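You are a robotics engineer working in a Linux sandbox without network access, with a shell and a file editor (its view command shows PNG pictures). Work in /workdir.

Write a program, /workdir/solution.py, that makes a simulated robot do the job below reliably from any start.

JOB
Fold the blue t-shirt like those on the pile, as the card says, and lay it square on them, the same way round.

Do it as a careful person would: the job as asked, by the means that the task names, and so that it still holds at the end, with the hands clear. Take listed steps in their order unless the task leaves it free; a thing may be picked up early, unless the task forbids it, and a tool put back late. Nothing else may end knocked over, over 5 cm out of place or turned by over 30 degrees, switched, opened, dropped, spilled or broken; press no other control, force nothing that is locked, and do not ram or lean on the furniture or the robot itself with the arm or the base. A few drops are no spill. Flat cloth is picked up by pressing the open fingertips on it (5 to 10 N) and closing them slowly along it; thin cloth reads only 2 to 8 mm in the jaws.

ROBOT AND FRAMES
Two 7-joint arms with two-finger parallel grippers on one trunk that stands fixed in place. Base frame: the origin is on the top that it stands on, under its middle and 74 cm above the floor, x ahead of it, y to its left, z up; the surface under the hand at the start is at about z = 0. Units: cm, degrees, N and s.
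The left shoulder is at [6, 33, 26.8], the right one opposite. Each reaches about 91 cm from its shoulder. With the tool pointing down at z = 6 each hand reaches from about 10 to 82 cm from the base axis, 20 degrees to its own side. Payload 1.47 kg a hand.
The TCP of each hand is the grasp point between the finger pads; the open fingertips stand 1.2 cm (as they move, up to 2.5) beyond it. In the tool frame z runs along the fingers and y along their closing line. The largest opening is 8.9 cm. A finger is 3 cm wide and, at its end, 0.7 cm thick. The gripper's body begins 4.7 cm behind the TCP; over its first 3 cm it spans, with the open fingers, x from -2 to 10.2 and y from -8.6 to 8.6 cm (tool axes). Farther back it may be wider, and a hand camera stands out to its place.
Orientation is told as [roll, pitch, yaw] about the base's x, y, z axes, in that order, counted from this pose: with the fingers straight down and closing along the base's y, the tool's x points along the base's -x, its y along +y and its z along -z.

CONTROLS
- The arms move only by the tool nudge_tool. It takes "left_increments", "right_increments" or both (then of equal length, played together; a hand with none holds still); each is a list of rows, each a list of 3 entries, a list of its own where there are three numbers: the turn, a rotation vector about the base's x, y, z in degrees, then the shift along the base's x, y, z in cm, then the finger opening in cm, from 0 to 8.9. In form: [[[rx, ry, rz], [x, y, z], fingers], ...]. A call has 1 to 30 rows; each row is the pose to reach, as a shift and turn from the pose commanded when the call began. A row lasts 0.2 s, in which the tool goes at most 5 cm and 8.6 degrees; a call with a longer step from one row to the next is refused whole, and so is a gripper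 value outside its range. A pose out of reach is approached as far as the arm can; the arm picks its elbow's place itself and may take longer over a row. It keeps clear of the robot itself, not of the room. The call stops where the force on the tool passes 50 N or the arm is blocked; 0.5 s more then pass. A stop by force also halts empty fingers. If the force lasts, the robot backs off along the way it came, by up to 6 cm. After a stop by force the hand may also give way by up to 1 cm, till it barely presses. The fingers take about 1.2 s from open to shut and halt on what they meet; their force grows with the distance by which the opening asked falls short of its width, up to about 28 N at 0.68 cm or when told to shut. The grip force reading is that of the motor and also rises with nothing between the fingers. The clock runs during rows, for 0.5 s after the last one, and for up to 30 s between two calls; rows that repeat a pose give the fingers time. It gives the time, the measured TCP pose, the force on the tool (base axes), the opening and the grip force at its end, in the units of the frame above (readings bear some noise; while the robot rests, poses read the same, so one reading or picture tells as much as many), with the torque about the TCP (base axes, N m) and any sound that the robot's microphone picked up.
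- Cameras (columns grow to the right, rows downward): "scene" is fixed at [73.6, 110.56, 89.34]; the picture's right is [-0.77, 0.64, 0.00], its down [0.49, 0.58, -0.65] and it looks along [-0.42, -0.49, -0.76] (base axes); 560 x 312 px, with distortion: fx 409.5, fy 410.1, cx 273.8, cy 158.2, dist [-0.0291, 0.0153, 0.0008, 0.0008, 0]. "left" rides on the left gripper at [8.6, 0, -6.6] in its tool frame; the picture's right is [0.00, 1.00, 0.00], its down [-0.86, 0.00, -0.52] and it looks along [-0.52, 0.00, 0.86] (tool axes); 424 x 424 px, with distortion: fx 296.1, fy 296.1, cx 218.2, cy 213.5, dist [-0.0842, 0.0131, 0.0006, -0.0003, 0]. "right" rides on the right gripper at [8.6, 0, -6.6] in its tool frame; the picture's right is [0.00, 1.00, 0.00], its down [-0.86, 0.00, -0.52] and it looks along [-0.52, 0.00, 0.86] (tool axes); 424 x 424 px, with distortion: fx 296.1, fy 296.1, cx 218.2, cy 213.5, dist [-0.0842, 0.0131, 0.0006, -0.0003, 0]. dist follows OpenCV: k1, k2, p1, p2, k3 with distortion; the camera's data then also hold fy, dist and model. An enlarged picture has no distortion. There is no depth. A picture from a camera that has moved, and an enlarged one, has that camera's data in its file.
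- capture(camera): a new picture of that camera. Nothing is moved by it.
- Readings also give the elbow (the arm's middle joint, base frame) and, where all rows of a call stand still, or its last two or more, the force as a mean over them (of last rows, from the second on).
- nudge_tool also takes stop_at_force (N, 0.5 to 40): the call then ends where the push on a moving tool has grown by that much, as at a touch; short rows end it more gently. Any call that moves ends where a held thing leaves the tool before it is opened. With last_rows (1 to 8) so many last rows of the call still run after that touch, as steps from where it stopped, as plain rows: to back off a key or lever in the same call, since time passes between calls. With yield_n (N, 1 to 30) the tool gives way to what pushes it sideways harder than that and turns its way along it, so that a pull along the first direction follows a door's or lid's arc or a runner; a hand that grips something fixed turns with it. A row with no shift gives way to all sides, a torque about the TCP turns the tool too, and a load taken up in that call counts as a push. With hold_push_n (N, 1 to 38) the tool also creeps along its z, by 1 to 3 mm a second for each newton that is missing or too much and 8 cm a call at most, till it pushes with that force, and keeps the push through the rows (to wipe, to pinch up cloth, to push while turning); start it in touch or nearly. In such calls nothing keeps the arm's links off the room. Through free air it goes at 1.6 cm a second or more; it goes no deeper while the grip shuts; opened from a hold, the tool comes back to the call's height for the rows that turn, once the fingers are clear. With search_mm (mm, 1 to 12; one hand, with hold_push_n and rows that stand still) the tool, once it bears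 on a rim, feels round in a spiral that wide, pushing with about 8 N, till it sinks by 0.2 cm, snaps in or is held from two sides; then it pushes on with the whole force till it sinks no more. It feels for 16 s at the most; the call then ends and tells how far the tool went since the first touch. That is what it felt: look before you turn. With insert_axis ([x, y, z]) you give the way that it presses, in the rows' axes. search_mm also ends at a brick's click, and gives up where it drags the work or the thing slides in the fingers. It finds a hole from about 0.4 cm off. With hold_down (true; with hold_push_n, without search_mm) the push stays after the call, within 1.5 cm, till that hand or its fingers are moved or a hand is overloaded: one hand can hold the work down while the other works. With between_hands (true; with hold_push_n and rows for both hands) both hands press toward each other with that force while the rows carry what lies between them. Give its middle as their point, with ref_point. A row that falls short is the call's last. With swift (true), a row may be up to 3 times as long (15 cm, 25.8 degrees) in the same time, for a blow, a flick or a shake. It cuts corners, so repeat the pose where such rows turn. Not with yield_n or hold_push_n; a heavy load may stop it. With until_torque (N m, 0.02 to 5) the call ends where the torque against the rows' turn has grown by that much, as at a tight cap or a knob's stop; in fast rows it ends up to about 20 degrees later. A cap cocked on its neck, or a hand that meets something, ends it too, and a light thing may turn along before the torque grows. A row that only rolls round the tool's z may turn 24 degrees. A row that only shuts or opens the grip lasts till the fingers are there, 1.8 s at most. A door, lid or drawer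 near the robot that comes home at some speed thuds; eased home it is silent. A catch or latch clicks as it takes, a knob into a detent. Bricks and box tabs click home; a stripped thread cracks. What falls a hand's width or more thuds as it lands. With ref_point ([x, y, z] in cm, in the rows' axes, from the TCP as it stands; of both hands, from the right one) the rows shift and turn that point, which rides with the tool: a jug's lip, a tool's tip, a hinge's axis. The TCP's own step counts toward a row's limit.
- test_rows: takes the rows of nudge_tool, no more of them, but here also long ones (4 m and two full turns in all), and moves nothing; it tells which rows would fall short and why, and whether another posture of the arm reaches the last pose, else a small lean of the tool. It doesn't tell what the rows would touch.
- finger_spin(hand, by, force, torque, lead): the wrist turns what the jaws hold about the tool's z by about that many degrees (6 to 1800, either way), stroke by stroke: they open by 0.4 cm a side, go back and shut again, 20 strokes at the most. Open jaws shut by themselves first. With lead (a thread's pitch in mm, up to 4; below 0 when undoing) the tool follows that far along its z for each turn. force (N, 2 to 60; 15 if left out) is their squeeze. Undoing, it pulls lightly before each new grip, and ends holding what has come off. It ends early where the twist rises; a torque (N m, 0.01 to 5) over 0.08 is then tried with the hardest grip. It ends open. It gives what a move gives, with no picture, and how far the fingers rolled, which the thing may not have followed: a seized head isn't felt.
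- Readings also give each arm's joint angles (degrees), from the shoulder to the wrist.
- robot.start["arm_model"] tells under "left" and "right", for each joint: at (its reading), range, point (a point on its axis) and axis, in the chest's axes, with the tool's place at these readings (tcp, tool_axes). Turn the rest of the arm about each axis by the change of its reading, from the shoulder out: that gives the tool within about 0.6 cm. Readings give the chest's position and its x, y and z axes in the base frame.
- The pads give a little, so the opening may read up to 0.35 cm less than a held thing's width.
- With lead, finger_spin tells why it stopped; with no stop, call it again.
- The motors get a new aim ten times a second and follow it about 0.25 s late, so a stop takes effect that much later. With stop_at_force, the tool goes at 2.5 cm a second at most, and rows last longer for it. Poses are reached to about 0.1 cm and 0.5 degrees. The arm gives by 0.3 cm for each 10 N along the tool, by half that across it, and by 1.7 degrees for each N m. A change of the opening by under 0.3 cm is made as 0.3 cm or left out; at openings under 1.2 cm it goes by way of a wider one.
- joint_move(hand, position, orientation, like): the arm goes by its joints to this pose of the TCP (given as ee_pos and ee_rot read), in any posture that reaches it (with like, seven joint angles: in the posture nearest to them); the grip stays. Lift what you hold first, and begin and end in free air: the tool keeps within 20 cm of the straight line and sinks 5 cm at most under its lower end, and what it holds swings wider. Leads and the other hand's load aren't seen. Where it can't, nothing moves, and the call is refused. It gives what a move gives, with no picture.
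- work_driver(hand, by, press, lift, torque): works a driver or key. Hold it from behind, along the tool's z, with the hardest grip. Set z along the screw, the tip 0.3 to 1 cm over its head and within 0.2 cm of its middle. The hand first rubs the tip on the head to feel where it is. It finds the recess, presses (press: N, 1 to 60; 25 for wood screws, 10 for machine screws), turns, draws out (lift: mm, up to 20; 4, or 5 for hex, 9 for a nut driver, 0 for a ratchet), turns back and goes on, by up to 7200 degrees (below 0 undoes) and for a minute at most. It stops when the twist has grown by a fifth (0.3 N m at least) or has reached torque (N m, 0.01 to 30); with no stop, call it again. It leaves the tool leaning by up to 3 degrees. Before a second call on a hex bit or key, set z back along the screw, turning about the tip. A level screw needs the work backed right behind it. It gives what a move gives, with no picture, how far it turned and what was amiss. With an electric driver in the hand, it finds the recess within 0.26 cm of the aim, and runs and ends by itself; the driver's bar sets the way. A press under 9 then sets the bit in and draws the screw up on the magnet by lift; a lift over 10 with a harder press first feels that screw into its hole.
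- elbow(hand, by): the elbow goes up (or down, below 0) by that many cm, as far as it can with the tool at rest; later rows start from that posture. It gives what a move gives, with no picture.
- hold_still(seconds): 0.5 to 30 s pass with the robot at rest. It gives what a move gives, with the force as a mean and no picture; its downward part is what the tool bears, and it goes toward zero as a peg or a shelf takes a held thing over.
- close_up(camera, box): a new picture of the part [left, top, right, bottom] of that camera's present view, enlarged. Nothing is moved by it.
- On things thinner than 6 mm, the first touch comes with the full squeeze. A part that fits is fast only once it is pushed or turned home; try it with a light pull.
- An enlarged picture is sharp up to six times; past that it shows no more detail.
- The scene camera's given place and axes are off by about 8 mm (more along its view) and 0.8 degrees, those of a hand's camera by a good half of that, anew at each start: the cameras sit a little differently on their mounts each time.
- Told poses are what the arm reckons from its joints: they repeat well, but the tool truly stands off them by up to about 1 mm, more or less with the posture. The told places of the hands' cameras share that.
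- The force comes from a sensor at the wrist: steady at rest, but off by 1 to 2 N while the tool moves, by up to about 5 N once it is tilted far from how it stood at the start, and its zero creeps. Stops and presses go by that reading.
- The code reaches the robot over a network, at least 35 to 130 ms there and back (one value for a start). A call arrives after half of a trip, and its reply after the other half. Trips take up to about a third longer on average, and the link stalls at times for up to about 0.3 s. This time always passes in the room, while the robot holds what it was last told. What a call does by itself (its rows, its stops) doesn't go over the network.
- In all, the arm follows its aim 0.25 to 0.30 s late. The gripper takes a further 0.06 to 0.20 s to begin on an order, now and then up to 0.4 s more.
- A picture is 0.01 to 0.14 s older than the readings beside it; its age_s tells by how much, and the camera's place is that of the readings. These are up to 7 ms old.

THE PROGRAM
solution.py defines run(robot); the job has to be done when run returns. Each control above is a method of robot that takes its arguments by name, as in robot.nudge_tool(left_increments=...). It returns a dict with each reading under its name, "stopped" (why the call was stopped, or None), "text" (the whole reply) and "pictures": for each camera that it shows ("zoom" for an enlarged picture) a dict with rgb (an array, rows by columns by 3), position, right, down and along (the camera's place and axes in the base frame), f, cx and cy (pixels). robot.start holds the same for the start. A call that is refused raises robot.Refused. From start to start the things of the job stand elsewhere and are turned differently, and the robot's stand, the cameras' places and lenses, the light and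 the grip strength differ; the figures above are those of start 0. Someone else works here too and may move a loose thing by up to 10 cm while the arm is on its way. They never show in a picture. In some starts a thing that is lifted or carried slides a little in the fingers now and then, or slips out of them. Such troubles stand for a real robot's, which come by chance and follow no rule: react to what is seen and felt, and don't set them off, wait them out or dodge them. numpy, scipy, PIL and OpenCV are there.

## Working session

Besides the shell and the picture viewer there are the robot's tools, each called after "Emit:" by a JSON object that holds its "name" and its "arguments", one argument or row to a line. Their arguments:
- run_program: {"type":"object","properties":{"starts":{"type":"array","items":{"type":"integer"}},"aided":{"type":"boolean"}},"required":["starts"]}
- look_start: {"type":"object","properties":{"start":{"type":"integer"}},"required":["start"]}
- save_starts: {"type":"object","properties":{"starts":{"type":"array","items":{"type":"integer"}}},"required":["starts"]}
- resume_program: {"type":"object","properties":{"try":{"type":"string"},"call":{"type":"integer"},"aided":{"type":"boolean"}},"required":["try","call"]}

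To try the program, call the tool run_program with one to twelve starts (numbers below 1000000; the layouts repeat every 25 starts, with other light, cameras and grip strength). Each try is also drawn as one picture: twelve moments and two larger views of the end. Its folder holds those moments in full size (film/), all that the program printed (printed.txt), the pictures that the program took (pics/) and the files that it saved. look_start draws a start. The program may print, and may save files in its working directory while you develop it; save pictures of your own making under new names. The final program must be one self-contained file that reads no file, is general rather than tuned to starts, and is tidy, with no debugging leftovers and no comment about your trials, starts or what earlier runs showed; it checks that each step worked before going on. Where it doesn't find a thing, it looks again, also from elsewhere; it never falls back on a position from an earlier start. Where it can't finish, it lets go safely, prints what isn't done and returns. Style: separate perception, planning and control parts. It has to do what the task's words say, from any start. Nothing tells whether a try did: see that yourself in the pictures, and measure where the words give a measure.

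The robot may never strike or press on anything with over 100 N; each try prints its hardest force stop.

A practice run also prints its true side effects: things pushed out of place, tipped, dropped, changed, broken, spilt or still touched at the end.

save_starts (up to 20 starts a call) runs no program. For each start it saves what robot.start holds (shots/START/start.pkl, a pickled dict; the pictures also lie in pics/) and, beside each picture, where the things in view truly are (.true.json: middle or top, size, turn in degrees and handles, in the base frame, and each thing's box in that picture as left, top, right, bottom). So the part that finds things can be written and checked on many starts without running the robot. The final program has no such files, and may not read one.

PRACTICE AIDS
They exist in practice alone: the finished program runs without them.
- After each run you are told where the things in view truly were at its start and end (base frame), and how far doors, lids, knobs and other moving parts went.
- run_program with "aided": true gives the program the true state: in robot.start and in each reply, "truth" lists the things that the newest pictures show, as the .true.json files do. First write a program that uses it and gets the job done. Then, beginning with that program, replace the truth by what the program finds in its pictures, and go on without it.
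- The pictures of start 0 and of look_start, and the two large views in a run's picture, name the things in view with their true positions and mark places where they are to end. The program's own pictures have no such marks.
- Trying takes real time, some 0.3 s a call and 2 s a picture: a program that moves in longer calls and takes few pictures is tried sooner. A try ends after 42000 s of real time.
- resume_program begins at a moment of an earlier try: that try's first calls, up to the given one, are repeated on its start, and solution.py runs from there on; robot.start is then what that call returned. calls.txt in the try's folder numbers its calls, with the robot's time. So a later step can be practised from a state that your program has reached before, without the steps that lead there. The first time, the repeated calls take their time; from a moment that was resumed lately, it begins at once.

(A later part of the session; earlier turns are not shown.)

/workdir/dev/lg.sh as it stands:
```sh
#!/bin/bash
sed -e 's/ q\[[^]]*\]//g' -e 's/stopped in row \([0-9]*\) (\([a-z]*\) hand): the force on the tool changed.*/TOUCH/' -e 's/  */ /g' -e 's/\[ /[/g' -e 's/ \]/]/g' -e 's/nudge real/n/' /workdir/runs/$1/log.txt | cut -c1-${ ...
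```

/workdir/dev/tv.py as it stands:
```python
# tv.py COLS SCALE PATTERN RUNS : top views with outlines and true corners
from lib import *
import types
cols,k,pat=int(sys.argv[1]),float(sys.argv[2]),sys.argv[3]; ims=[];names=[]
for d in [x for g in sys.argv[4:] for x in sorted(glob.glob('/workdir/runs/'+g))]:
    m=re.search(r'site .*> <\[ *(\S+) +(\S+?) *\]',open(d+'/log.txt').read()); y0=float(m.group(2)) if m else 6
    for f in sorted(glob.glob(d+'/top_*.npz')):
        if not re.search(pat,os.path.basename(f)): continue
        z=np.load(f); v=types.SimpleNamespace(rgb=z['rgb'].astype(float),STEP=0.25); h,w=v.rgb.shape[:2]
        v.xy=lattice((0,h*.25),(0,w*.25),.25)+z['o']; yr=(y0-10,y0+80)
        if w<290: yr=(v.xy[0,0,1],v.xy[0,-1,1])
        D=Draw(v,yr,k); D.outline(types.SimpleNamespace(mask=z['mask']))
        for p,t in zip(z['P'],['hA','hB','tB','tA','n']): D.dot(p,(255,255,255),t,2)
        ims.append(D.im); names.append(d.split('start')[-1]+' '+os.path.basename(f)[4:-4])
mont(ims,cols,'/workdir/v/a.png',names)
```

View /workdir/v/a.png

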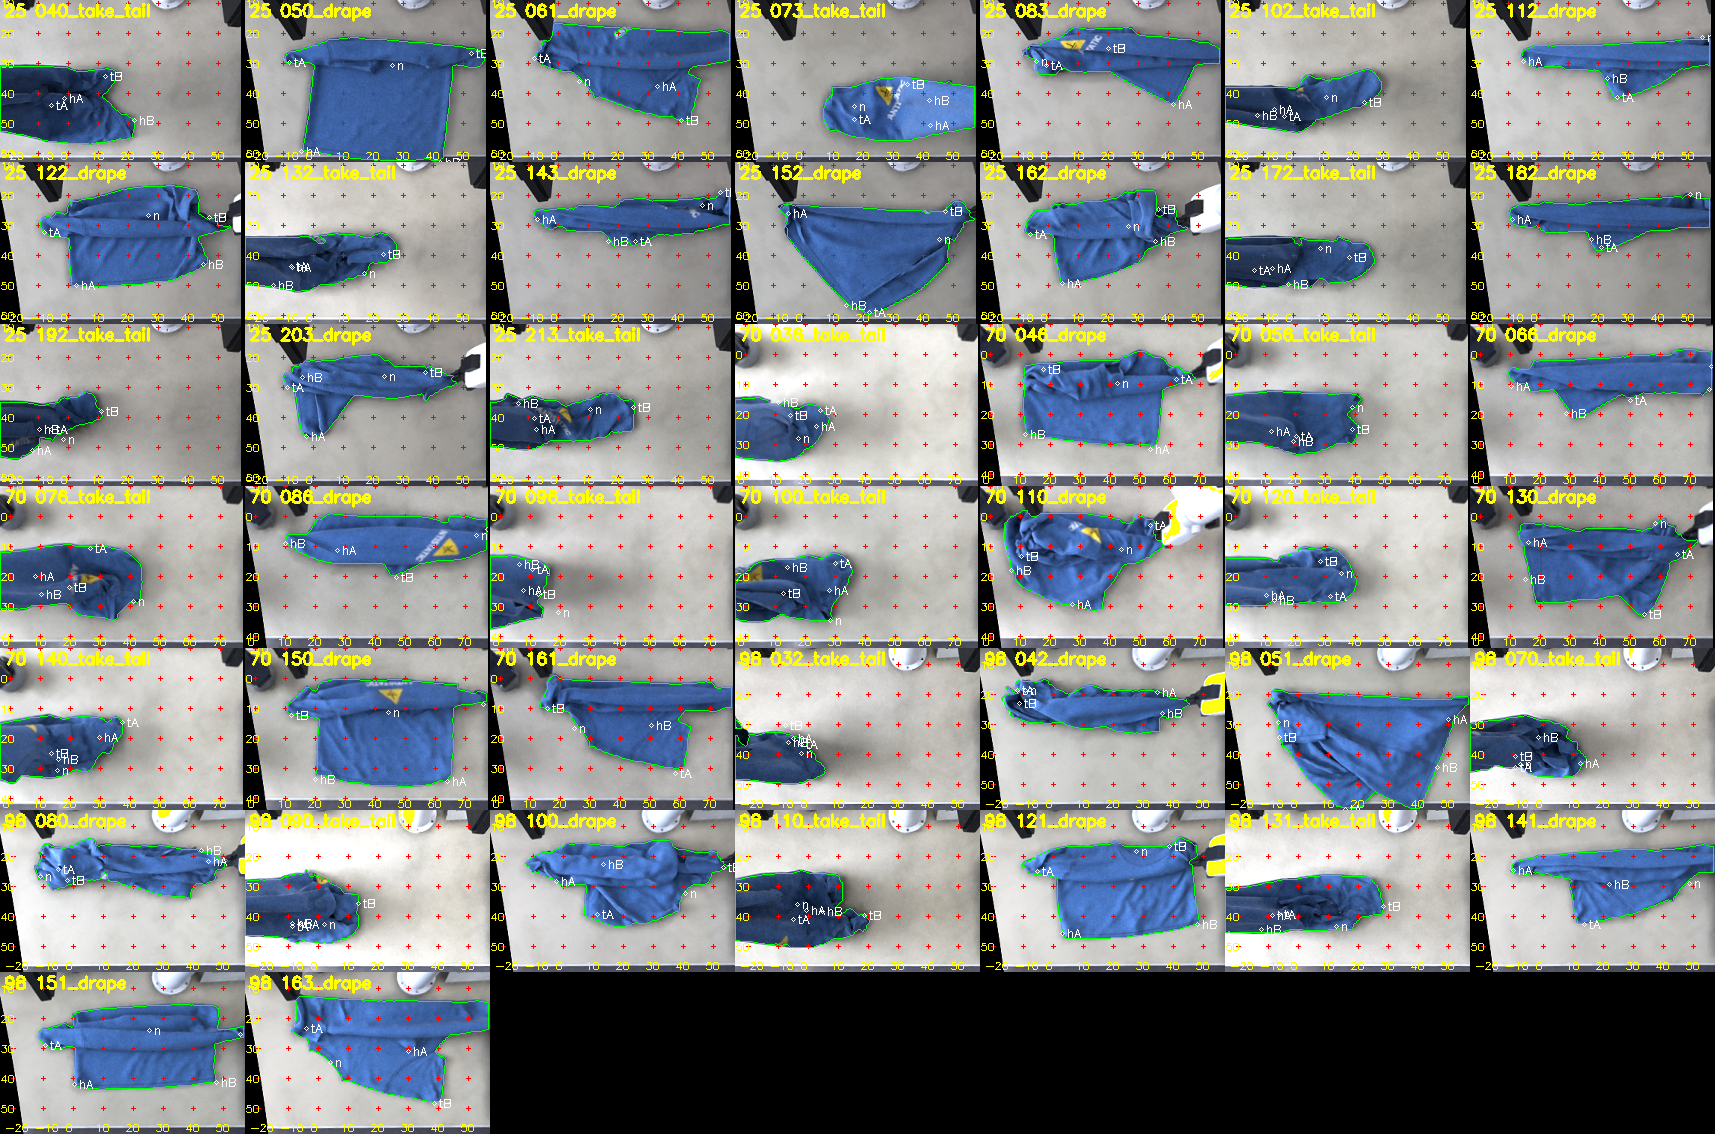

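```bash
cd /workdir; python dev/tv.py 5 0.9 'lay' '035_start111' '035_start62' '035_start59'; cp v/a.png v/c.png; python dev/tv.py 5 0.9 'fold_outer|finish' '035_start62' '035_start59' '035_start52'; dev/lg.sh 035_start111 200 | tail -60
```

```text
#183 pic left TRUTH [15.5 54.4 0.4] [41.4 52.3 0.2] [53.4 7.1 -8.5] [32.5 2.1 1.2] [27.7 -11.1 0.2] C [13.9 -9.5] [51.8 -0.8] [52. 50.7] [14. 55.2] open 0.67 top 2.8 
 = loose_end <[14.2 55.1] 122.2 92>
>> take_end (<[14.2 55.1] 122.2 92>)
#184 n 1 t=511.9 | r [37. -46. 35.] F[0.2 -0.4 -0.3] o8.84 
>> pinch (l:Aim([15.3 53.5 0.] y32))
#185 n 5 t=515.5 | l [15.2 53.4 2.2] F[-0. -0.1 0.5] o4.0 
#186 n 19 t=517.5 | l [15.2 53.6 0.3] F[0.1 0.3 3.1] o4.0 TOUCH
#187 n 88 t=523.3 | l [15.5 53.6 0.4] F[1. -1.6 10.4] o0.65 
#188 n 82 t=528.5 | l [33.6 6.9 1.8] F[0.2 0.6 2.5] o0.36 
#189 n 27 t=530.2 | l [33.7 4.1 14.] F[0.4 -0. 0.5] o2.47 
#190 n 10 t=533.8 | l [30.8 27. 55.9] F[0.3 0.2 0.3] o8.89 | r [37. -46. 35.] F[0.7 -0.1 0.2] o8.84 
#191 pic left TRUTH [34.4 5.8 4.9] [28.3 24.4 1.5] [53.8 17.3 -5.6] [30.3 10.8 0.6] [26.1 -2.6 0.2] C [18.4 -5.3] [53.9 18.] [34.7 37.3] [11.1 19.5] open 0.38 top 5.8 
#192 n 2 t=536.9 | l [28. 75.1 46.1] F[0.3 0.3 0.3] o8.89 
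>> pinch (r:Aim([32.7 -0.6 0.] y18))
#193 n 22 t=541.2 | r [32.8 -0.6 2.2] F[0.5 -0.2 0.] o3.95 
#194 n 32 t=542.9 | r [32.7 -0.5 0.8] F[0.4 -0.6 3.2] o3.95 TOUCH
#195 n 42 t=545.2 | r [32.6 -0.5 0.7] F[0.2 0.9 3.8] o0.0 
#196 n 35 t=547.3 | r [32.6 -0.6 1.] F[0.5 -0.7 0.4] o4.0 
#197 n 16 t=548.3 | r [32.3 0.4 2.2] F[0.8 0.3 0.3] o4.0 
#198 n 28 t=550.0 | r [32.5 0.3 0.8] F[0.6 -0.8 3.3] o4.0 TOUCH
#199 n 40 t=552.0 | r [32.5 0.4 0.8] F[0.8 -0.1 5.2] o0.31 
>> take_tail (right)
#200 n 31 t=553.8 | r [31.9 9.5 21.8] F[0.3 -0.2 -0.4] o0.29 
#201 n 97 t=560.5 | l [28. 75. 46.] F[0.4 -0. 0.5] o8.89 | r [32.2 14.3 75.] F[0.2 0.2 -1.9] o0.29 
#202 n 35 t=563.3 | l [28. 75. 46.] F[0.3 -0.1 0.5] o8.89 | r [34.7 -11. 48.] F[0.9 -0.3 -0.7] o0.23 
#203 n 43 t=567.0 | l [30.8 27.3 56.] F[0.2 -0. 0.3] o8.89 
#204 pic left TRUTH [31.1 -12. 42.7] [28.7 -11.9 20.] [26.1 3. 0.1] [38.2 -8.2 2.] [29.9 1.5 0.3] C [32. -16.7] [40.5 -13.] [37.1 9.4] [25.8 3.2] open 0.1 top 49.6 
 = tail_end <[25. 1.1] -177.3 111>
>> pinch (l:Aim([26.9 1.2 0.] y-87))
#205 n 49 t=570.9 | l [26.8 1.1 2.2] F[0.5 -0.2 0.5] o4.0 
#206 n 26 t=572.6 | l [27. 1.1 0.4] F[-0. -0.5 2.9] o4.03 TOUCH
#207 n 45 t=575.2 | l [27. 1. 0.4] F[0.5 0.1 7.] o0.47 
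>> open_out ()
>> take_by_side ()
>> spread ()
#208 n 120 t=582.6 | l [49.5 41.7 48.3] F[0.3 -0.5 -0.3] o0.47 | r [51. -1.1 54.5] F[0.4 0.5 -1.] o0.23 
#209 n 26 t=584.4 | l [54.6 51. 55.8] F[0.3 -0.8 -0.2] o0.47 | r [54.8 1.3 56.] F[0.4 1.1 -0.9] o0.23 
#210 n 37 t=586.8 | l [54.8 54.6 56.] F[-0. -2.6 -0.2] o0.47 | r [54.7 -2.4 56.] F[0.4 2.6 -1.] o0.23 TOUCH
 = spread 57.0
>> drape (57.0 32)
#211 n 85 t=592.2 | l [18.6 47.6 5.] F[0.1 -1.7 0.6] o0.47 | r [18.6 -8.1 3.] F[1. 1.3 0.3] o0.23 
#212 n 38 t=594.3 | r [18.6 -9.8 14.9] F[0.2 -0.2 -0.1] o2.44 
#213 n 76 t=598.9 | r [30.7 9.1 52.] F[1. -0.1 -0.6] o8.89 
#214 joint real 46 t=601.5 | r [30.7 9.1 52.] F[0.6 0.1 -0.3] o8.89 
#215 pic right TRUTH [14.2 0.3 0.5] [18.4 14.5 0.9] [18.8 45.4 5.] [44.5 12.5 0.5] [26.6 42.3 0.2] C [15.7 -6.1] [44.2 10.1] [20.7 49.7] [11.5 45.2] open 0.32 top 7.6 PILE [32.9 74.] -0.0
 drape reach 27 <[44.7 10.6] -35.0 105> hem False L False R False
>> regrip ( 32)
#216 n 21 t=603.1 | l [18.5 47.6 17.] F[0.3 0.1 0.3] o2.47 
>> take_end (<[44.7 10.6] -35.0 105>)
#217 n 14 t=606.1 | l [28.1 75. 46.] F[0.4 -0.3 0.2] o8.89 
>> pinch (r:Aim([43.2 11.7 0.] y55))
#218 n 4 t=609.2 | r [43.2 11.6 2.2] F[0.5 -0.2 0.2] o4.0 
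#219 n 21 t=611.1 | r [43.3 11.7 0.2] F[0.6 -0.4 1.3] o4.0 TOUCH
#220 n 25 t=612.9 | r [43.1 11.9 0.2] F[-0.4 0.1 4.4] o0.29 
>> take_tail (right)
#221 n 26 t=614.8 | r [37.5 15.3 21.8] F[0.4 -0.2 -0.3] o0.23 
#222 n 67 t=621.6 | l [28. 75. 46.] F[0.1 -0.2 0.3] o8.89 | r [34.1 -4.2 55.4] F[0.6 0.1 -0.8] o0.23 
CAP
#223 pic scene TRUTH [36.1 -3.3 1.7] [32.6 8.5 0.1] [32. 19.7 0.8] [34. -2.6 55.8] [38.3 -3.9 19.3] C [38.9 -13.1] [42.4 0.6] [30.3 22.3] [18.5 -0.8] open 0.16 top 56.8 
END Mon Jan 4 12:04:58 2027
```

View /workdir/v/c.png

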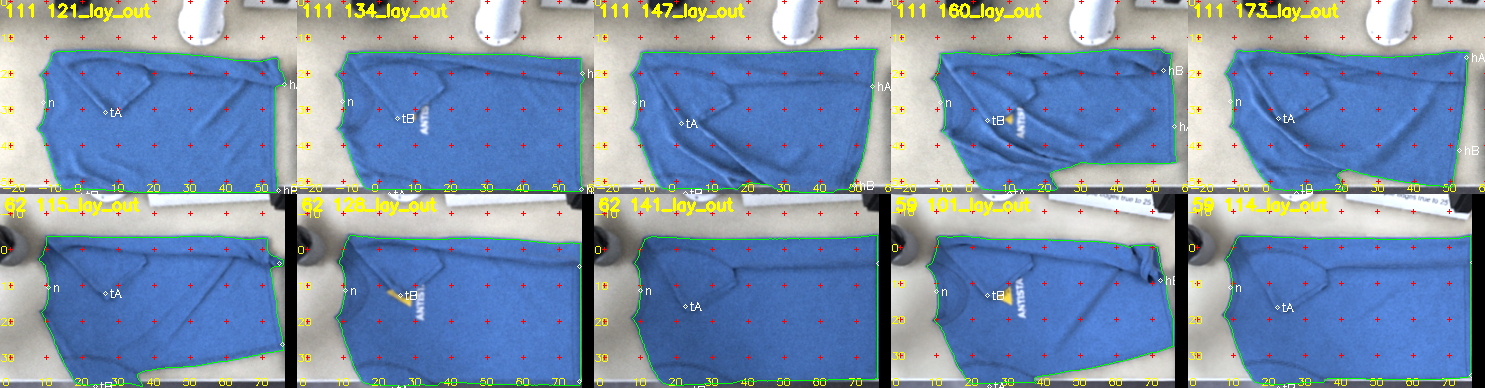

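View /workdir/v/a.png

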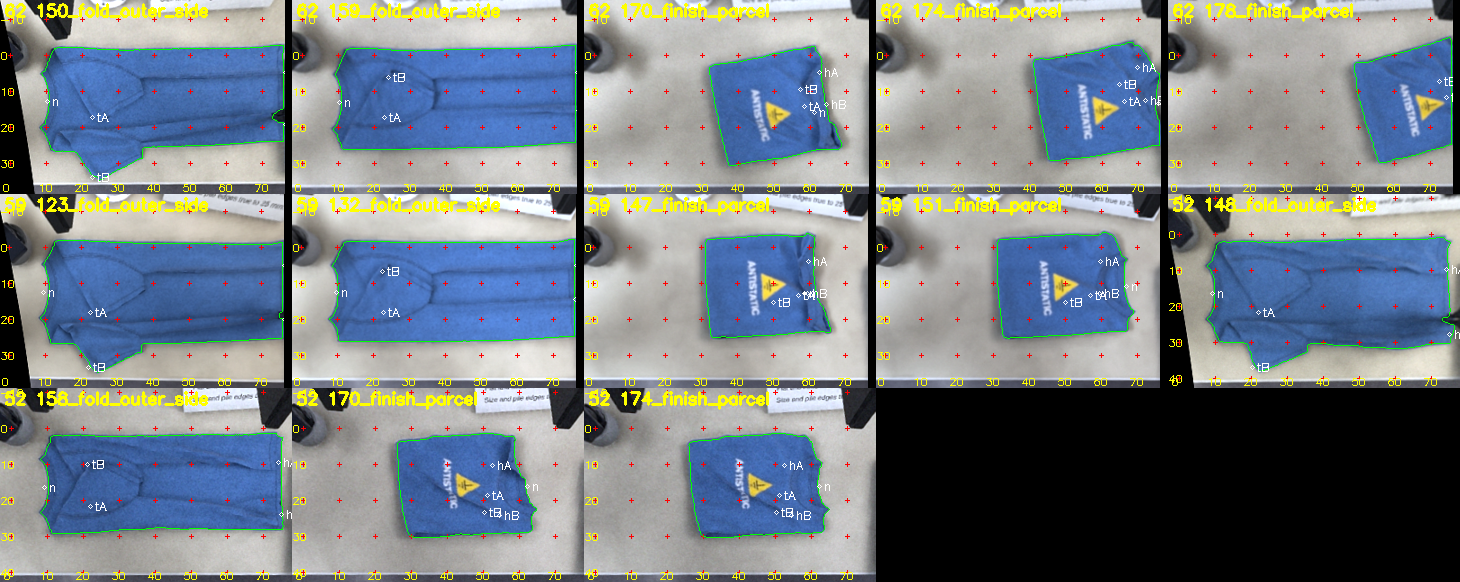

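```bash
cd /workdir; for d in runs/03[0-5]_*; do n=$(ls $d | grep -c 'finish'); echo -n "$(basename $d):$n "; done; echo; dev/lg.sh 035_start62 220 | sed -n '/fold_across/,/pick_up/p' | head -60
```

```text
030_start0:0 030_start11:0 031_start28:2 031_start44:2 031_start50:0 031_start61:2 032_start27:2 032_start29:2 032_start30:2 032_start32:0 032_start34:2 032_start37:2 032_start39:2 032_start41:2 032_start42:2 032_start43:0 032_start45:2 032_start49:2 033_start0:0 033_start10:0 033_start11:0 033_start15:0 033_start17:0 033_start19:0 033_start2:0 033_start23:0 033_start24:0 033_start3:0 033_start4:0 033_start5:0 034_start51:2 034_start53:2 034_start58:0 034_start60:2 034_start63:2 034_start65:0 034_start71:0 034_start72:2 034_start73:0 034_start75:2 034_start81:2 034_start86:0 035_start111:0 035_start25:0 035_start52:3 035_start54:2 035_start57:2 035_start59:3 035_start62:4 035_start64:2 035_start67:3 035_start70:0 035_start90:2 035_start98:2 
>> fold_across (<[12.6 9.] 1.3 >)
#160 pic scene TRUTH [4.8 76.4 1.5] [15.4 76.6 2.8] [6.1 24. 2.1] [17.3 22.9 1.1] [13. 10.4 0.2] C [-1.5 11.8] [26.1 11.1] [24.1 77.6] [-2.8 76.6] open 0.54 top 2.8 
>> pinch (l:Aim([-0.1 13.3 0.] y1) r:Aim([24.4 12.4 0.] y1) l:0.2 r:0.2)
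#161 n 11 t=460.9 | l [-0. 13.3 2.2] F[0.1 -0.4 0.6] o3.8 | r [24.4 12.4 2.3] F[-0. 0.1 -0.2] o3.8 
#162 n 21 t=463.1 | l [0.1 13.2 0.4] F[0.5 -0.4 2.6] o3.8 TOUCH
#163 n 32 t=464.9 | r [24.5 12.4 0.4] F[0. -0.6 2.3] o3.8 TOUCH
#164 n 111 t=470.8 | l [0.1 13.1 0.5] F[-0.3 -0.1 6.8] o0.55 | r [24.4 12.6 0.4] F[-0.1 0.3 6.6] o0.32 
 = folding_line <[12.4 5.8] 1.1 >
#165 n 46 t=473.5 | l [-0.2 6.2 16.7] F[0.7 1. -2.4] o0.16 | r [24.9 5.3 16.9] F[-0.3 0.3 -1.2] o0.28 
#166 pic scene TRUTH [6. 61.3 1.5] [16.4 61.8 2.8] [8. 11.5 7.4] [17.2 9. 7.5] [15.7 -0.8 12.2] C [8. -1.7] [22.6 -0.8] [25.5 62.8] [-1.7 61.4] open 0.49 top 17.5 
 = sideways_shift 1.0
#167 n 124 t=480.1 | l [-0.3 60.6 2.] F[0.4 0.8 -0.7] o0.16 | r [24.7 61.6 2.2] F[0.5 0.4 0.9] o0.28 
#168 n 53 t=483.1 | l [-0.3 65.5 14.] F[0.4 0.6 -1.8] o2.44 | r [24.8 66.5 13.7] F[0.6 0.7 -0.4] o2.48 
>> finish_parcel ()
#169 n 5 t=489.6 | l [15.8 47.5 56.] F[0.5 1.2 -0.9] o8.83 | r [58.6 -14.9 35.1] F[-0.1 0.2 -0.3] o8.88 
#170 pic left TRUTH [4.8 62.5 0.9] [13.8 64.5 1.9] [9.6 57.2 0.9] [14.2 58.5 2.3] [15.8 61.3 3.1] C [2.9 32.5] [30.8 37.6] [25.4 68.4] [-2.8 61.6] open 0.26 top 6.0 
 parcel <[14.3 50.] -79.3 [32.5 29.5]> mark <[0. 2.2] 2.5 > collar False
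#171 n 24 t=496.4 | l [14.1 63.4 1.9] F[0.2 0.2 0.] o6.44 
#172 n 33 t=498.5 | l [12.6 71.1 12.1] F[0.6 0. -0.1] o6.44 
#173 n 7 t=504.7 | l [15.8 47.5 55.9] F[0.1 1.5 -1.] o8.76 | r [58.7 -15.1 35.] F[0.3 0.1 -0.2] o8.88 
#174 pic left TRUTH [3.5 69.9 1.] [12.7 72.1 1.6] [8.3 64.7 0.8] [12.9 66.3 2.3] [13.4 75.5 0.2] C [1.6 41.3] [29.5 45.4] [24.1 77.1] [-4.3 68.9] open 0.28 top 3.8 
 parcel <[12.8 59.5] -79.9 [34.6 29.7]> mark <[-0.2 2.4] -2.5 > collar False
#175 n 24 t=511.6 | l [12.9 73. 1.3] F[0.6 -0.9 0.3] o6.44 
#176 n 39 t=513.6 | l [11.4 80.8 11.9] F[0.6 -0.1 -0.1] o6.44 
#177 n 6 t=517.0 | l [15.9 47.4 56.1] F[0.5 1.2 -1.] o8.76 | r [58.6 -15. 35.] F[0.1 0.1 -0.2] o8.88 
#178 pic left TRUTH [2.4 77.3 1.2] [11.7 80. 1.3] [7.4 72.4 0.8] [11.8 74.6 2.3] [12.5 81.6 0.2] C [2.6 49.] [29.9 55.7] [22.6 82.3] [-5.3 75.9] open 0.26 top 5.8 
 parcel <[12.8 65.3] -74.9 [28.9 29.2]> mark <[-3.5 2.2] -0.5 > collar False
!! finish_parcel Trouble('the shirt is not folded neatly and to size')
!! attempt Trouble('the shirt is not folded neatly and to size')
>> attempt ()
>> pick_up ()
```

```bash
cd /workdir; dev/lg.sh 035_start111 220 | sed -n '/^#134/,/^#160/p' | head -70
```

```text
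#134 pic left TRUTH [52.3 56.1 0.] [20.1 56.2 0.7] [32.5 4.9 1.1] [53.7 2.6 -10.8] [27.7 -10.5 0.2] C [14.9 -9.7] [52.8 -4.2] [52.5 56.3] [15.6 56.1] open 0.73 top 3.3 
 = find_collar (<[28.1 -11.8] -0.2 > 0.6)
 = lay_out <[28.1 -11.8] -0.3 >
 = turn_over <[28.1 -11.8] -0.3 >
>> turn_over (<[28.1 -11.8] -0.3 > 0.0)
>> pinch (l:Aim([43.9 53.7 0.] y90) r:Aim([43.3 -6.3 0.] y90))
#135 n 3 t=392.9 | l [43.9 53.6 2.2] F[0.4 0.2 -0.1] o3.48 | r [43.3 -6.3 2.1] F[0.5 -0.2 0.1] o3.48 
#136 n 15 t=394.8 | l [43.9 53.8 0.2] F[-0. -0.3 2.4] o3.51 TOUCH
#137 n 24 t=396.7 | r [43.4 -6.2 0.2] F[0.3 -0.1 1.4] o3.48 TOUCH
#138 n 41 t=399.2 | l [44. 53.8 0.2] F[-0.3 -0.7 4.2] o0.23 | r [43.4 -6.2 0.2] F[-0.6 -0.8 4.2] o0.36 
#139 n 45 t=402.2 | l [39.8 53.7 43.9] F[0.4 -0.5 -0.4] o0.23 | r [39.3 -6.3 43.8] F[-0.1 0. -0.9] o0.36 
>> spread (60.0)
#140 n 42 t=405.4 | l [54.6 56.1 56.] F[0.2 -0.3 -0.3] o0.23 | r [54.7 -3.9 56.] F[0.2 0.3 -1.1] o0.36 
#141 n 20 t=407.1 | l [54.8 57.9 55.9] F[0.1 -2.2 -0.4] o0.23 | r [54.7 -5.6 56.] F[0.1 2.2 -1.2] o0.36 TOUCH
 = spread 63.4
>> lay_out (62.4 0.0)
#142 n 96 t=413.8 | l [17.5 55.1 2.7] F[0.7 -1.2 -0.1] o0.23 | r [17.6 -7.4 2.7] F[0.7 0.6 -0.4] o0.36 
#143 n 13 t=414.6 | l [15.5 55.1 2.1] F[0.7 -1.4 0.] o0.23 | r [15.6 -7.4 2.] F[0.9 0.4 0.1] o0.36 
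#144 n 18 t=416.2 | l [14.1 55.2 14.] F[0.2 -0.3 0.3] o2.52 | r [14. -7.4 14.] F[-0. -0.3 -0.3] o2.47 
#145 n 6 t=419.6 | l [30.8 27.1 56.] F[0.6 -0. 0.] o8.84 | r [37. -46. 35.1] F[0.5 -0.5 -0.2] o8.89 
#146 joint real 1 t=420.6 | r [37. -46. 34.9] F[0.7 -0.8 -0.3] o8.89 
#147 pic left TRUTH [23.5 54.3 0.4] [51. 49.4 0.2] [53.3 2.3 -11.4] [33.8 1.4 1.4] [28. -11.7 0.2] C [14.1 -9.9] [52.4 -4.9] [52.9 48.2] [13.1 55.9] open 0.73 top 3.3 
 = find_collar (<[27.9 -12.7] 0.8 > 0.3)
 = lay_out <[27.9 -12.7] -2.1 >
 = turn_over <[27.9 -12.7] -2.1 >
>> turn_over (<[27.9 -12.7] -2.1 > 6.5)
>> pinch (l:Aim([49. 47.1 0.] y88) r:Aim([43. -6.9 0.] y88))
#148 n 2 t=424.4 | l [49.1 47.2 2.2] F[0.2 0.1 0.4] o3.51 | r [43. -6.9 2.3] F[0.6 -0.9 -0.3] o3.48 
#149 n 16 t=426.2 | l [49. 47.1 0.2] F[0.5 0.1 1.4] o3.51 TOUCH
#150 n 26 t=428.0 | r [43. -6.9 0.2] F[0.6 -0.4 1.8] o3.48 TOUCH
#151 n 99 t=433.8 | l [49.1 47.1 0.3] F[-0.1 -0.1 3.5] o0.39 | r [43.1 -6.9 0.2] F[0.6 -0.2 4.] o0.23 
#152 n 43 t=436.7 | l [45.5 47.1 43.8] F[0.3 -0.4 -0.6] o0.39 | r [38.9 -7. 43.8] F[-0. -0.2 -0.5] o0.23 
>> spread (54.5)
#153 n 33 t=439.4 | l [54.8 53.4 56.] F[0.4 -0.3 -0.7] o0.39 | r [54.7 -1.1 56.1] F[0.2 0.3 -1.1] o0.23 
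#154 n 33 t=442.1 | l [54.8 57.7 55.9] F[0.4 -1.7 -0.4] o0.39 | r [54.8 -5.5 56.] F[0. 1.6 -1.1] o0.23 TOUCH
 = spread 63.1
>> lay_out (58.5 6.5)
#155 n 90 t=448.9 | l [17.5 50. 13.7] F[0.6 -0.3 -0.2] o0.39 | r [17.5 -7.4 2.7] F[0.5 -0.2 0.] o0.23 
#156 n 34 t=451.0 | l [21. 50.9 2.5] F[0.4 -0.3 0.2] o0.39 | r [15.4 -7.4 1.8] F[0.8 -0.3 0.] o0.23 
#157 n 26 t=453.0 | l [23.6 50.9 14.5] F[0.3 -0. 0.1] o2.47 | r [14.1 -7.4 13.8] F[0.1 -0.5 -0.1] o2.52 
#158 n 8 t=456.2 | l [30.8 27.1 56.] F[0.4 -0. 0.1] o8.84 | r [37. -45.9 35.] F[0.3 -0. 0.] o8.84 
#159 joint real 1 t=457.2 | r [37. -46. 35.] F[0.3 -0.6 -0.2] o8.84 
#160 pic left TRUTH [34.6 55.7 0.2] [19.2 52.7 1.1] [33.2 3.7 0.9] [53.3 9.9 -8.4] [28.1 -9.2 0.2] C [14.8 -9.6] [52.2 1.5] [45.3 56.4] [14.6 55.] open 0.64 top 3.9 
```

```bash
cd /workdir; diff src_v8/e_job.py src/e_job.py | head -220; diff src_v8/c_plan.py src/c_plan.py | head -80; diff src_v8/a_base.py src/a_base.py
```

```text
150c150
<         holding = [hand for hand in HANDS if arms.holds(hand)]
---
>         holding = arms.holding()
224,228c224,229
<     def take_tail(self):
<         """The shirt hangs out from the right hand and trails on the table; the left takes its far end."""
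<         site = self.site
<         end = site.clearing + TAIL_DRAG
<         self.carry({"right": Aim(at((self.arms.tip("right")[:2] + site.clearing) / 2, 22))})
---
>     def take_tail(self, holder):
>         """The shirt hangs out from that hand and trails on the table; the other one takes its far end."""
>         site, free = self.site, other(holder)
>         start, end = site.trail(holder)
>         way, tip = np.sign(start[1] - end[1]), self.arms.tip(holder)
>         self.carry({holder: Aim(at((tip[:2] + start) / 2, max(tip[2], 22)))})
230,233c231,234
<             self.carry(both(site.rest("left"), Aim()), {"right": Aim(at(site.clearing, height + 32), 90, lean=0)},
<                        {"rows": 4}, {"right": Aim(at(end, height)), "speed": 18})
<             tail = tail_end(self.look())
<             if tail.origin[1] > end[1] + 12:
---
>             self.carry({free: site.rest(free)}, {holder: Aim(at(start, height + 32), 90, lean=0)},
>                        {"rows": 4}, {holder: Aim(at(end, height)), "speed": 18})
>             tail = tail_end(self.look(hand=free), way)
>             if way * (tail.origin[1] - end[1]) > 12:
235c236
<         self.pinch({"left": site.corner_grip("left", tail)})
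---
>         self.pinch({free: site.corner_grip(free, tail)})
243c244
<         if not all(arms.holds(hand) for hand in HANDS):
---
>         if len(arms.holding()) < 2:
247,251d247
<     def tip_out(self, span):
<         """Raise the left hand over the right, so that what lies caught between them falls free, and spread again."""
<         self.carry(holding_up(self.site, span - 4, 62), {"rows": 5})
<         return self.spread()
< 
253c249,252
<         """Lay what hangs between the hands on the table, its lowest part outermost and that much of its top in folds.
---
>         """Lay what hangs between the hands on the table. The right hand lets go and looks."""
>         self.carry(*draping_path(self.site, span, slack))
>         self.release({"right": (0, -2)})
>         return Drape(self.look(hand="right"), self.site.edge - DRAPE_INSET, span)
255c254,255
<         The right hand lets go and looks."""
---
>     def regrip(self, drape, slack):
>         """Take hold of two better points of the draped shirt. Gives the slack that the next drape needs."""
257,264c257,272
<         right = np.array([site.edge - 34, site.bed.origin[1] + 5])
<         left = right + [0, span - 1.5]
<         back = [0.4 * excess(slack - 30), 0]
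<         self.carry(both(Aim(at(left + [24, 0], 44)), Aim(at(right + [24, 0], 44))),
<                    both(Aim(at(left, slack)), Aim(at(right, slack)), speed=16),
<                    both(Aim(site.above(left + back, 5)), Aim(at(right + back, 3))))
<         self.release({"right": (0, -2)})
<         return self.look(hand="right")
---
>         if drape.reach < 11 and slack > 12:
>             self.pinch({"right": site.corner_grip("right", drape.dropped)})
>             return 12
>         if drape.right_sleeve and not drape.hem:
>             self.pinch({"right": site.corner_grip("right", drape.lowest)})
>             return 37
>         self.release({"left": (0, 0)})
>         if drape.hem:
>             self.pinch(both(site.corner_grip("left", drape.hem[1], 90), site.corner_grip("right", drape.dropped)))
>             return 29
>         if drape.left_sleeve:
>             self.pinch(both(site.corner_grip("left", drape.lowest), site.corner_grip("right", drape.dropped)))
>             return 37
>         self.take_end(drape.lowest)
>         self.take_tail("right")
>         return 32
267c275
<         """From a corner in the right hand, regrip till it has a shoulder and the left the very corner of the hem.
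---
>         """From any two points, regrip till the right hand has a shoulder and the left the very corner of the hem.
271,274c279,280
<         site = self.site
<         self.take_tail()
<         hem, by_sleeves = None, False
<         for _ in range(8):
---
>         slack, by_hem = 32, False
>         for _ in range(10):
277,285c283,286
<             if by_sleeves and span < 60:
<                 span = self.tip_out(span)
<             diagonal = bool(hem) or span > 76.5
<             outline = self.drape(span, 29 if diagonal else 37 if by_sleeves else 32)
<             corners = outline.corners()
<             lowest = max(corners, key=lambda corner: corner.origin[0] - 0.1 * corner.width)
<             dropped = min(corners, key=lambda corner: corner.origin[1])
<             shirt = diagonal and find_shoulder(outline, lowest.origin)
<             if shirt:
---
>             diagonal = by_hem or span > 76.5
>             drape = self.drape(span, min(slack, 29) if diagonal else slack)
>             if diagonal and drape.left_sleeve:
>                 shirt = drape.left_sleeve
288,299c289
<             hem = find_hem(outline, site.edge - 24) if span > 52 else None
<             by_sleeves = not hem and span > 60
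<             if by_sleeves and lowest.origin[1] < dropped.origin[1] + span / 2:
<                 self.pinch({"right": site.corner_grip("right", lowest)})
<                 continue
<             self.release({"left": (0, 0)})
<             if hem or by_sleeves:
<                 left = site.corner_grip("left", hem[1], 90) if hem else site.corner_grip("left", lowest)
<                 self.pinch(both(left, site.corner_grip("right", dropped)))
<             else:
<                 self.take_end(lowest)
<                 self.take_tail()
---
>             slack, by_hem = self.regrip(drape, slack), bool(drape.hem)
311,313c301,303
<     def turn_over(self, shirt):
<         """Lift the open shirt by both ends of its outer fold line and lay it out on its other face."""
<         ends = fold_line_ends(shirt)
---
>     def turn_over(self, shirt, overreach):
>         """Lift the open shirt by its outer side and lay it out on its other face."""
>         ends = outer_ends(shirt, overreach)
318c308
<         return self.lay_out(np.clip(self.spread(length) - 1, length + 0.5, length + 4), 0.0)
---
>         return self.lay_out(np.clip(self.spread(length) - 1, length + 0.5, length + 4), overreach)
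321,324c311,314
<         """Bring the shirt to lie open, back up, with its inner side and sleeve folded in."""
<         self.take_end(loose_end(self.look_at_heap(), self.site))
<         span = self.take_by_side()
<         shirt = self.lay_out(min(span - 1, 63), 6.5)
---
>         """Bring the shirt to lie open, back up, with its inner side and sleeve folded in.
> 
>         Held by the hem's corner, front and back hang together; only the last turn is made on the fold line."""
>         shirt = self.lay_out(min(self.take_by_side() - 1, 63), CORNER_OVERREACH)
326,327c316,318
<             shirt = self.turn_over(shirt)
<             if shirt.lies_true() and not shirt.outline.shows_print():
---
>             front_up = shirt.outline.shows_print()
>             shirt = self.turn_over(shirt, 0.0 if front_up else CORNER_OVERREACH)
>             if front_up and shirt.lies_true() and not shirt.outline.shows_print():
347c338,343
<         self.fold_outer_sleeve(shirt)
---
>         outline = self.look(1.0, hand="right")
>         self.fold_outer_sleeve(shirt, outline)
>         surplus = outline.extent(shirt, 0, 61) + outline.extent(shirt, 180, -61) - STRIP_WIDTH
>         if surplus > 1:
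>             shift = at(min(1.5 * surplus, 6) * shirt.axes[0], 0)
>             self.carry({"left": Aim(self.arms.aims["left"].tip - shift), "speed": 8.0})
351c347
<     def fold_outer_sleeve(self, shirt):
---
>     def fold_outer_sleeve(self, shirt, outline):
354d349
<         outline = self.look(1.0, hand="right")
434a430,442
>     def pick_up(self):
>         """Take the shirt by two ends. A hand that still has it after a slip of the other keeps its hold."""
>         site, holding = self.site, self.arms.holding()
>         if len(holding) == 1 and distance(site.pile.origin, site.parking.origin) < 2 and not self.on_pile:
>             self.withdraw(other(holding[0]))
>             return self.take_tail(holding[0])
>         self.put_down()
>         if self.on_pile:
>             self.take_off_pile()
>         self.slide_pile(site.parking)
>         self.take_end(loose_end(self.look_at_heap(), site))
>         self.take_tail("right")
> 
437c445
<         self.slide_pile(site.parking)
---
>         self.pick_up()
450c458
<         """Whenever a step fails, the shirt is put down and opened out anew."""
---
>         """Whenever a step fails, the shirt is taken up and opened out anew."""
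454,455d461
<                 if count:
<                     self.start_over()
461,465d466
<     def start_over(self):
<         self.put_down()
<         if self.on_pile:
<             self.take_off_pile()
< 
468c469
<         if any(self.arms.holds(hand) for hand in HANDS):
---
>         if self.arms.holding():
113a114,120
>     def trail(self, hand):
>         """Where that hand lifts the shirt clear of the table, and where it goes from there to lay the tail out."""
>         if hand == "right":
>             return self.clearing, self.clearing + TAIL_DRAG
>         start = self.clearing - [0, 14]
>         return start, start + TAIL_DRAG * [1, -1]
> 
153,154c160,165
<     """The corner of a heap that most clearly is an end of the shirt."""
<     return min(outline.corners(3.0), key=lambda corner: corner.width + 90 * (corner.origin[0] > site.edge - 1))
---
>     """The corner of a heap that most likely is an end of the shirt: sharp, far out, and not over the table's edge."""
>     def cost(corner):
>         x = corner.origin[0]
>         return corner.width - 2 * distance(corner.origin, outline.points.mean(0)) - 0.5 * x + 90 * (x > site.edge - 1)
> 
>     return min(outline.corners(3.0), key=cost)
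157,158c168,169
< def tail_end(outline):
<     """The corner that trailed last; of two that lie about as far, the one farther in on the table."""
---
> def tail_end(outline, way):
>     """The corner that trails farthest that way; of two that lie about as far, the one farther in on the table."""
160,161c171,172
<     farthest = max(corners, key=lambda corner: corner.origin[1])
<     rivals = [corner for corner in corners if corner.origin[1] > farthest.origin[1] - 9 and corner.width < 135]
---
>     farthest = max(corners, key=lambda corner: way * corner.origin[1])
>     rivals = [corner for corner in corners if way * (farthest.origin[1] - corner.origin[1]) < 9 and corner.width < 135]
165,169c176,190
< def holding_up(site, width, slope=0.0):
<     """The hands that far apart before the table's edge, the line between them rising to the left by that angle."""
<     run, rise = width / 2 * heading(slope)
<     middle = np.array([site.edge + 3, site.bed.origin[1] + 39, 56 - 0.6 * rise])
<     return both(Aim(middle + [0, run, rise], 90, lean=0), Aim(middle - [0, run, rise], 90 - slope, lean=0))
---
> def holding_up(site, width):
>     """The hands that far apart, high before the table's edge."""
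>     middle = np.array([site.edge + 3, site.bed.origin[1] + 39, 56])
>     return both(Aim(middle + [0, width / 2, 0], 90, lean=0), Aim(middle - [0, width / 2, 0], 90, lean=0))
> 
> 
> def draping_path(site, span, slack):
>     """What hangs between the hands comes to lie with its lowest part outermost and that much of its top in folds."""
>     right = np.array([site.edge - DRAPE_INSET, site.bed.origin[1] + 5])
>     left = right + [0, span - 1.5]
>     outset = np.array([24, 0, 44]) + excess(29 - slack) * np.array([1, 0, -1])
>     back = [0.4 * excess(slack - 30), 0]
>     return [both(Aim(at(left, 0) + outset), Aim(at(right, 0) + outset)),
>             both(Aim(at(left, slack)), Aim(at(right, slack)), speed=16),
>             both(Aim(site.above(left + back, 5)), Aim(at(right + back, 3)))]
190,192c211,213
< def fold_line_ends(shirt):
<     """Where the outer fold line meets the hem and the shoulder, just inside the cloth."""
<     across = shirt.hem.inner(shirt.corner)[1] + HEM_CORNER[0] - FOLD_GRIP
---
> def outer_ends(shirt, overreach):
>     """Just inside the shoulder on the outer fold line, and just inside the hem that far beyond the line."""
>     across = shirt.hem.inner(shirt.corner)[1] + HEM_CORNER[0] - FOLD_GRIP - overreach
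20a21
> CORNER_OVERREACH = 6.5
32a34
> DRAPE_INSET = 34.0
```

```bash
cd /workdir; for d in runs/03[1245]_*; do if grep -q 'parcel <' $d/log.txt; then echo "$(basename $d) $(dev/lg.sh $(basename $d) 250 | sed -n '/fold_across/,/finish_parcel/p' | grep -o ' o[0-9.]*' | tr -d '\n' | sed 's/ o3\.[0-9]*//g; s/ o2\.[0-9]*//g')"; grep -h '^ parcel <' $d/log.txt | head -4 | cut -c1-110; fi; done
```

```text
031_start28  o o0.43 o0.36 o0.32 o0.29 o o0.32 o0.29
031_start44  o o0.48 o0.41 o0.43 o0.32 o o0.41 o0.28
031_start61  o o0.32 o0.58 o0.29 o0.43 o o0.29 o0.32
032_start27  o o0.23 o0.49 o0.46 o0.42 o0.27 o o0.42 o0.23
032_start29  o o0.24 o0.24 o0.48 o0.61 o0.24 o0.51 o o0.24 o0.45
032_start30  o o0.68 o0.49 o0.23 o0.46 o o0.23 o0.42
032_start34  o o0.4 o0.48 o0.32 o0.4 o o0.32 o0.32
032_start37  o o0.29 o0.35 o0.26 o0.29 o o0.26 o0.29
032_start39  o o0.27 o0.41 o0.24 o0.36 o o0.24 o0.32
032_start41  o o0.36 o0.43 o0.31 o0.41 o o0.29 o0.36
032_start42  o o0.32 o0.44 o0.28 o0.28 o o0.28 o0.28
032_start45  o o0.24 o0.35 o0.24 o0.64 o0.35 o0.32 o o0.32 o0.29
032_start49  o o0.29 o0.35 o0.23 o0.32 o o0.2 o0.29
034_start51  o o0.36 o0.64 o0.28 o0.48 o o0.28 o0.44
034_start53  o o0.29 o0.41 o0.29 o0.36 o o0.29 o0.31
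034_start60  o o0.26 o0.33 o0.26 o0.26 o o0.26 o0.26
034_start63  o o0.44 o0.52 o0.33 o0.48 o o0.33 o0.44
034_start72  o o0.25 o0.37 o0.53 o0.25 o0.31 o o0.25 o0.31
034_start75  o o0.36 o0.24 o0.6 o0.32 o0.48 o o0.32 o0.44
034_start81  o o0.32 o0.4 o0.28 o0.32 o o0.28 o0.32
035_start52  o o0.41 o0.32 o0.32 o0.27 o o0.32 o0.27
035_start54  o o0.65 o0.41 o0.43 o0.31 o o0.43 o0.31
035_start57  o o0.44 o0.44 o0.24 o0.33 o o0.24 o0.33
035_start59  o o0.25 o0.4 o0.28 o0.28 o0.37 o o0.28 o0.31
035_start62  o o0.55 o0.32 o0.16 o0.28 o o0.16 o0.28
035_start64  o o0.39 o0.53 o0.32 o0.44 o o0.32 o0.39
035_start67  o o0.24 o0.59 o0.35 o0.35 o0.53 o o0.35 o0.4
035_start90  o o0.61 o0.29 o0.29 o0.24 o o0.24 o0.24
035_start98  o o0.47 o0.32 o0.4 o0.29 o o0.36 o0.29
```

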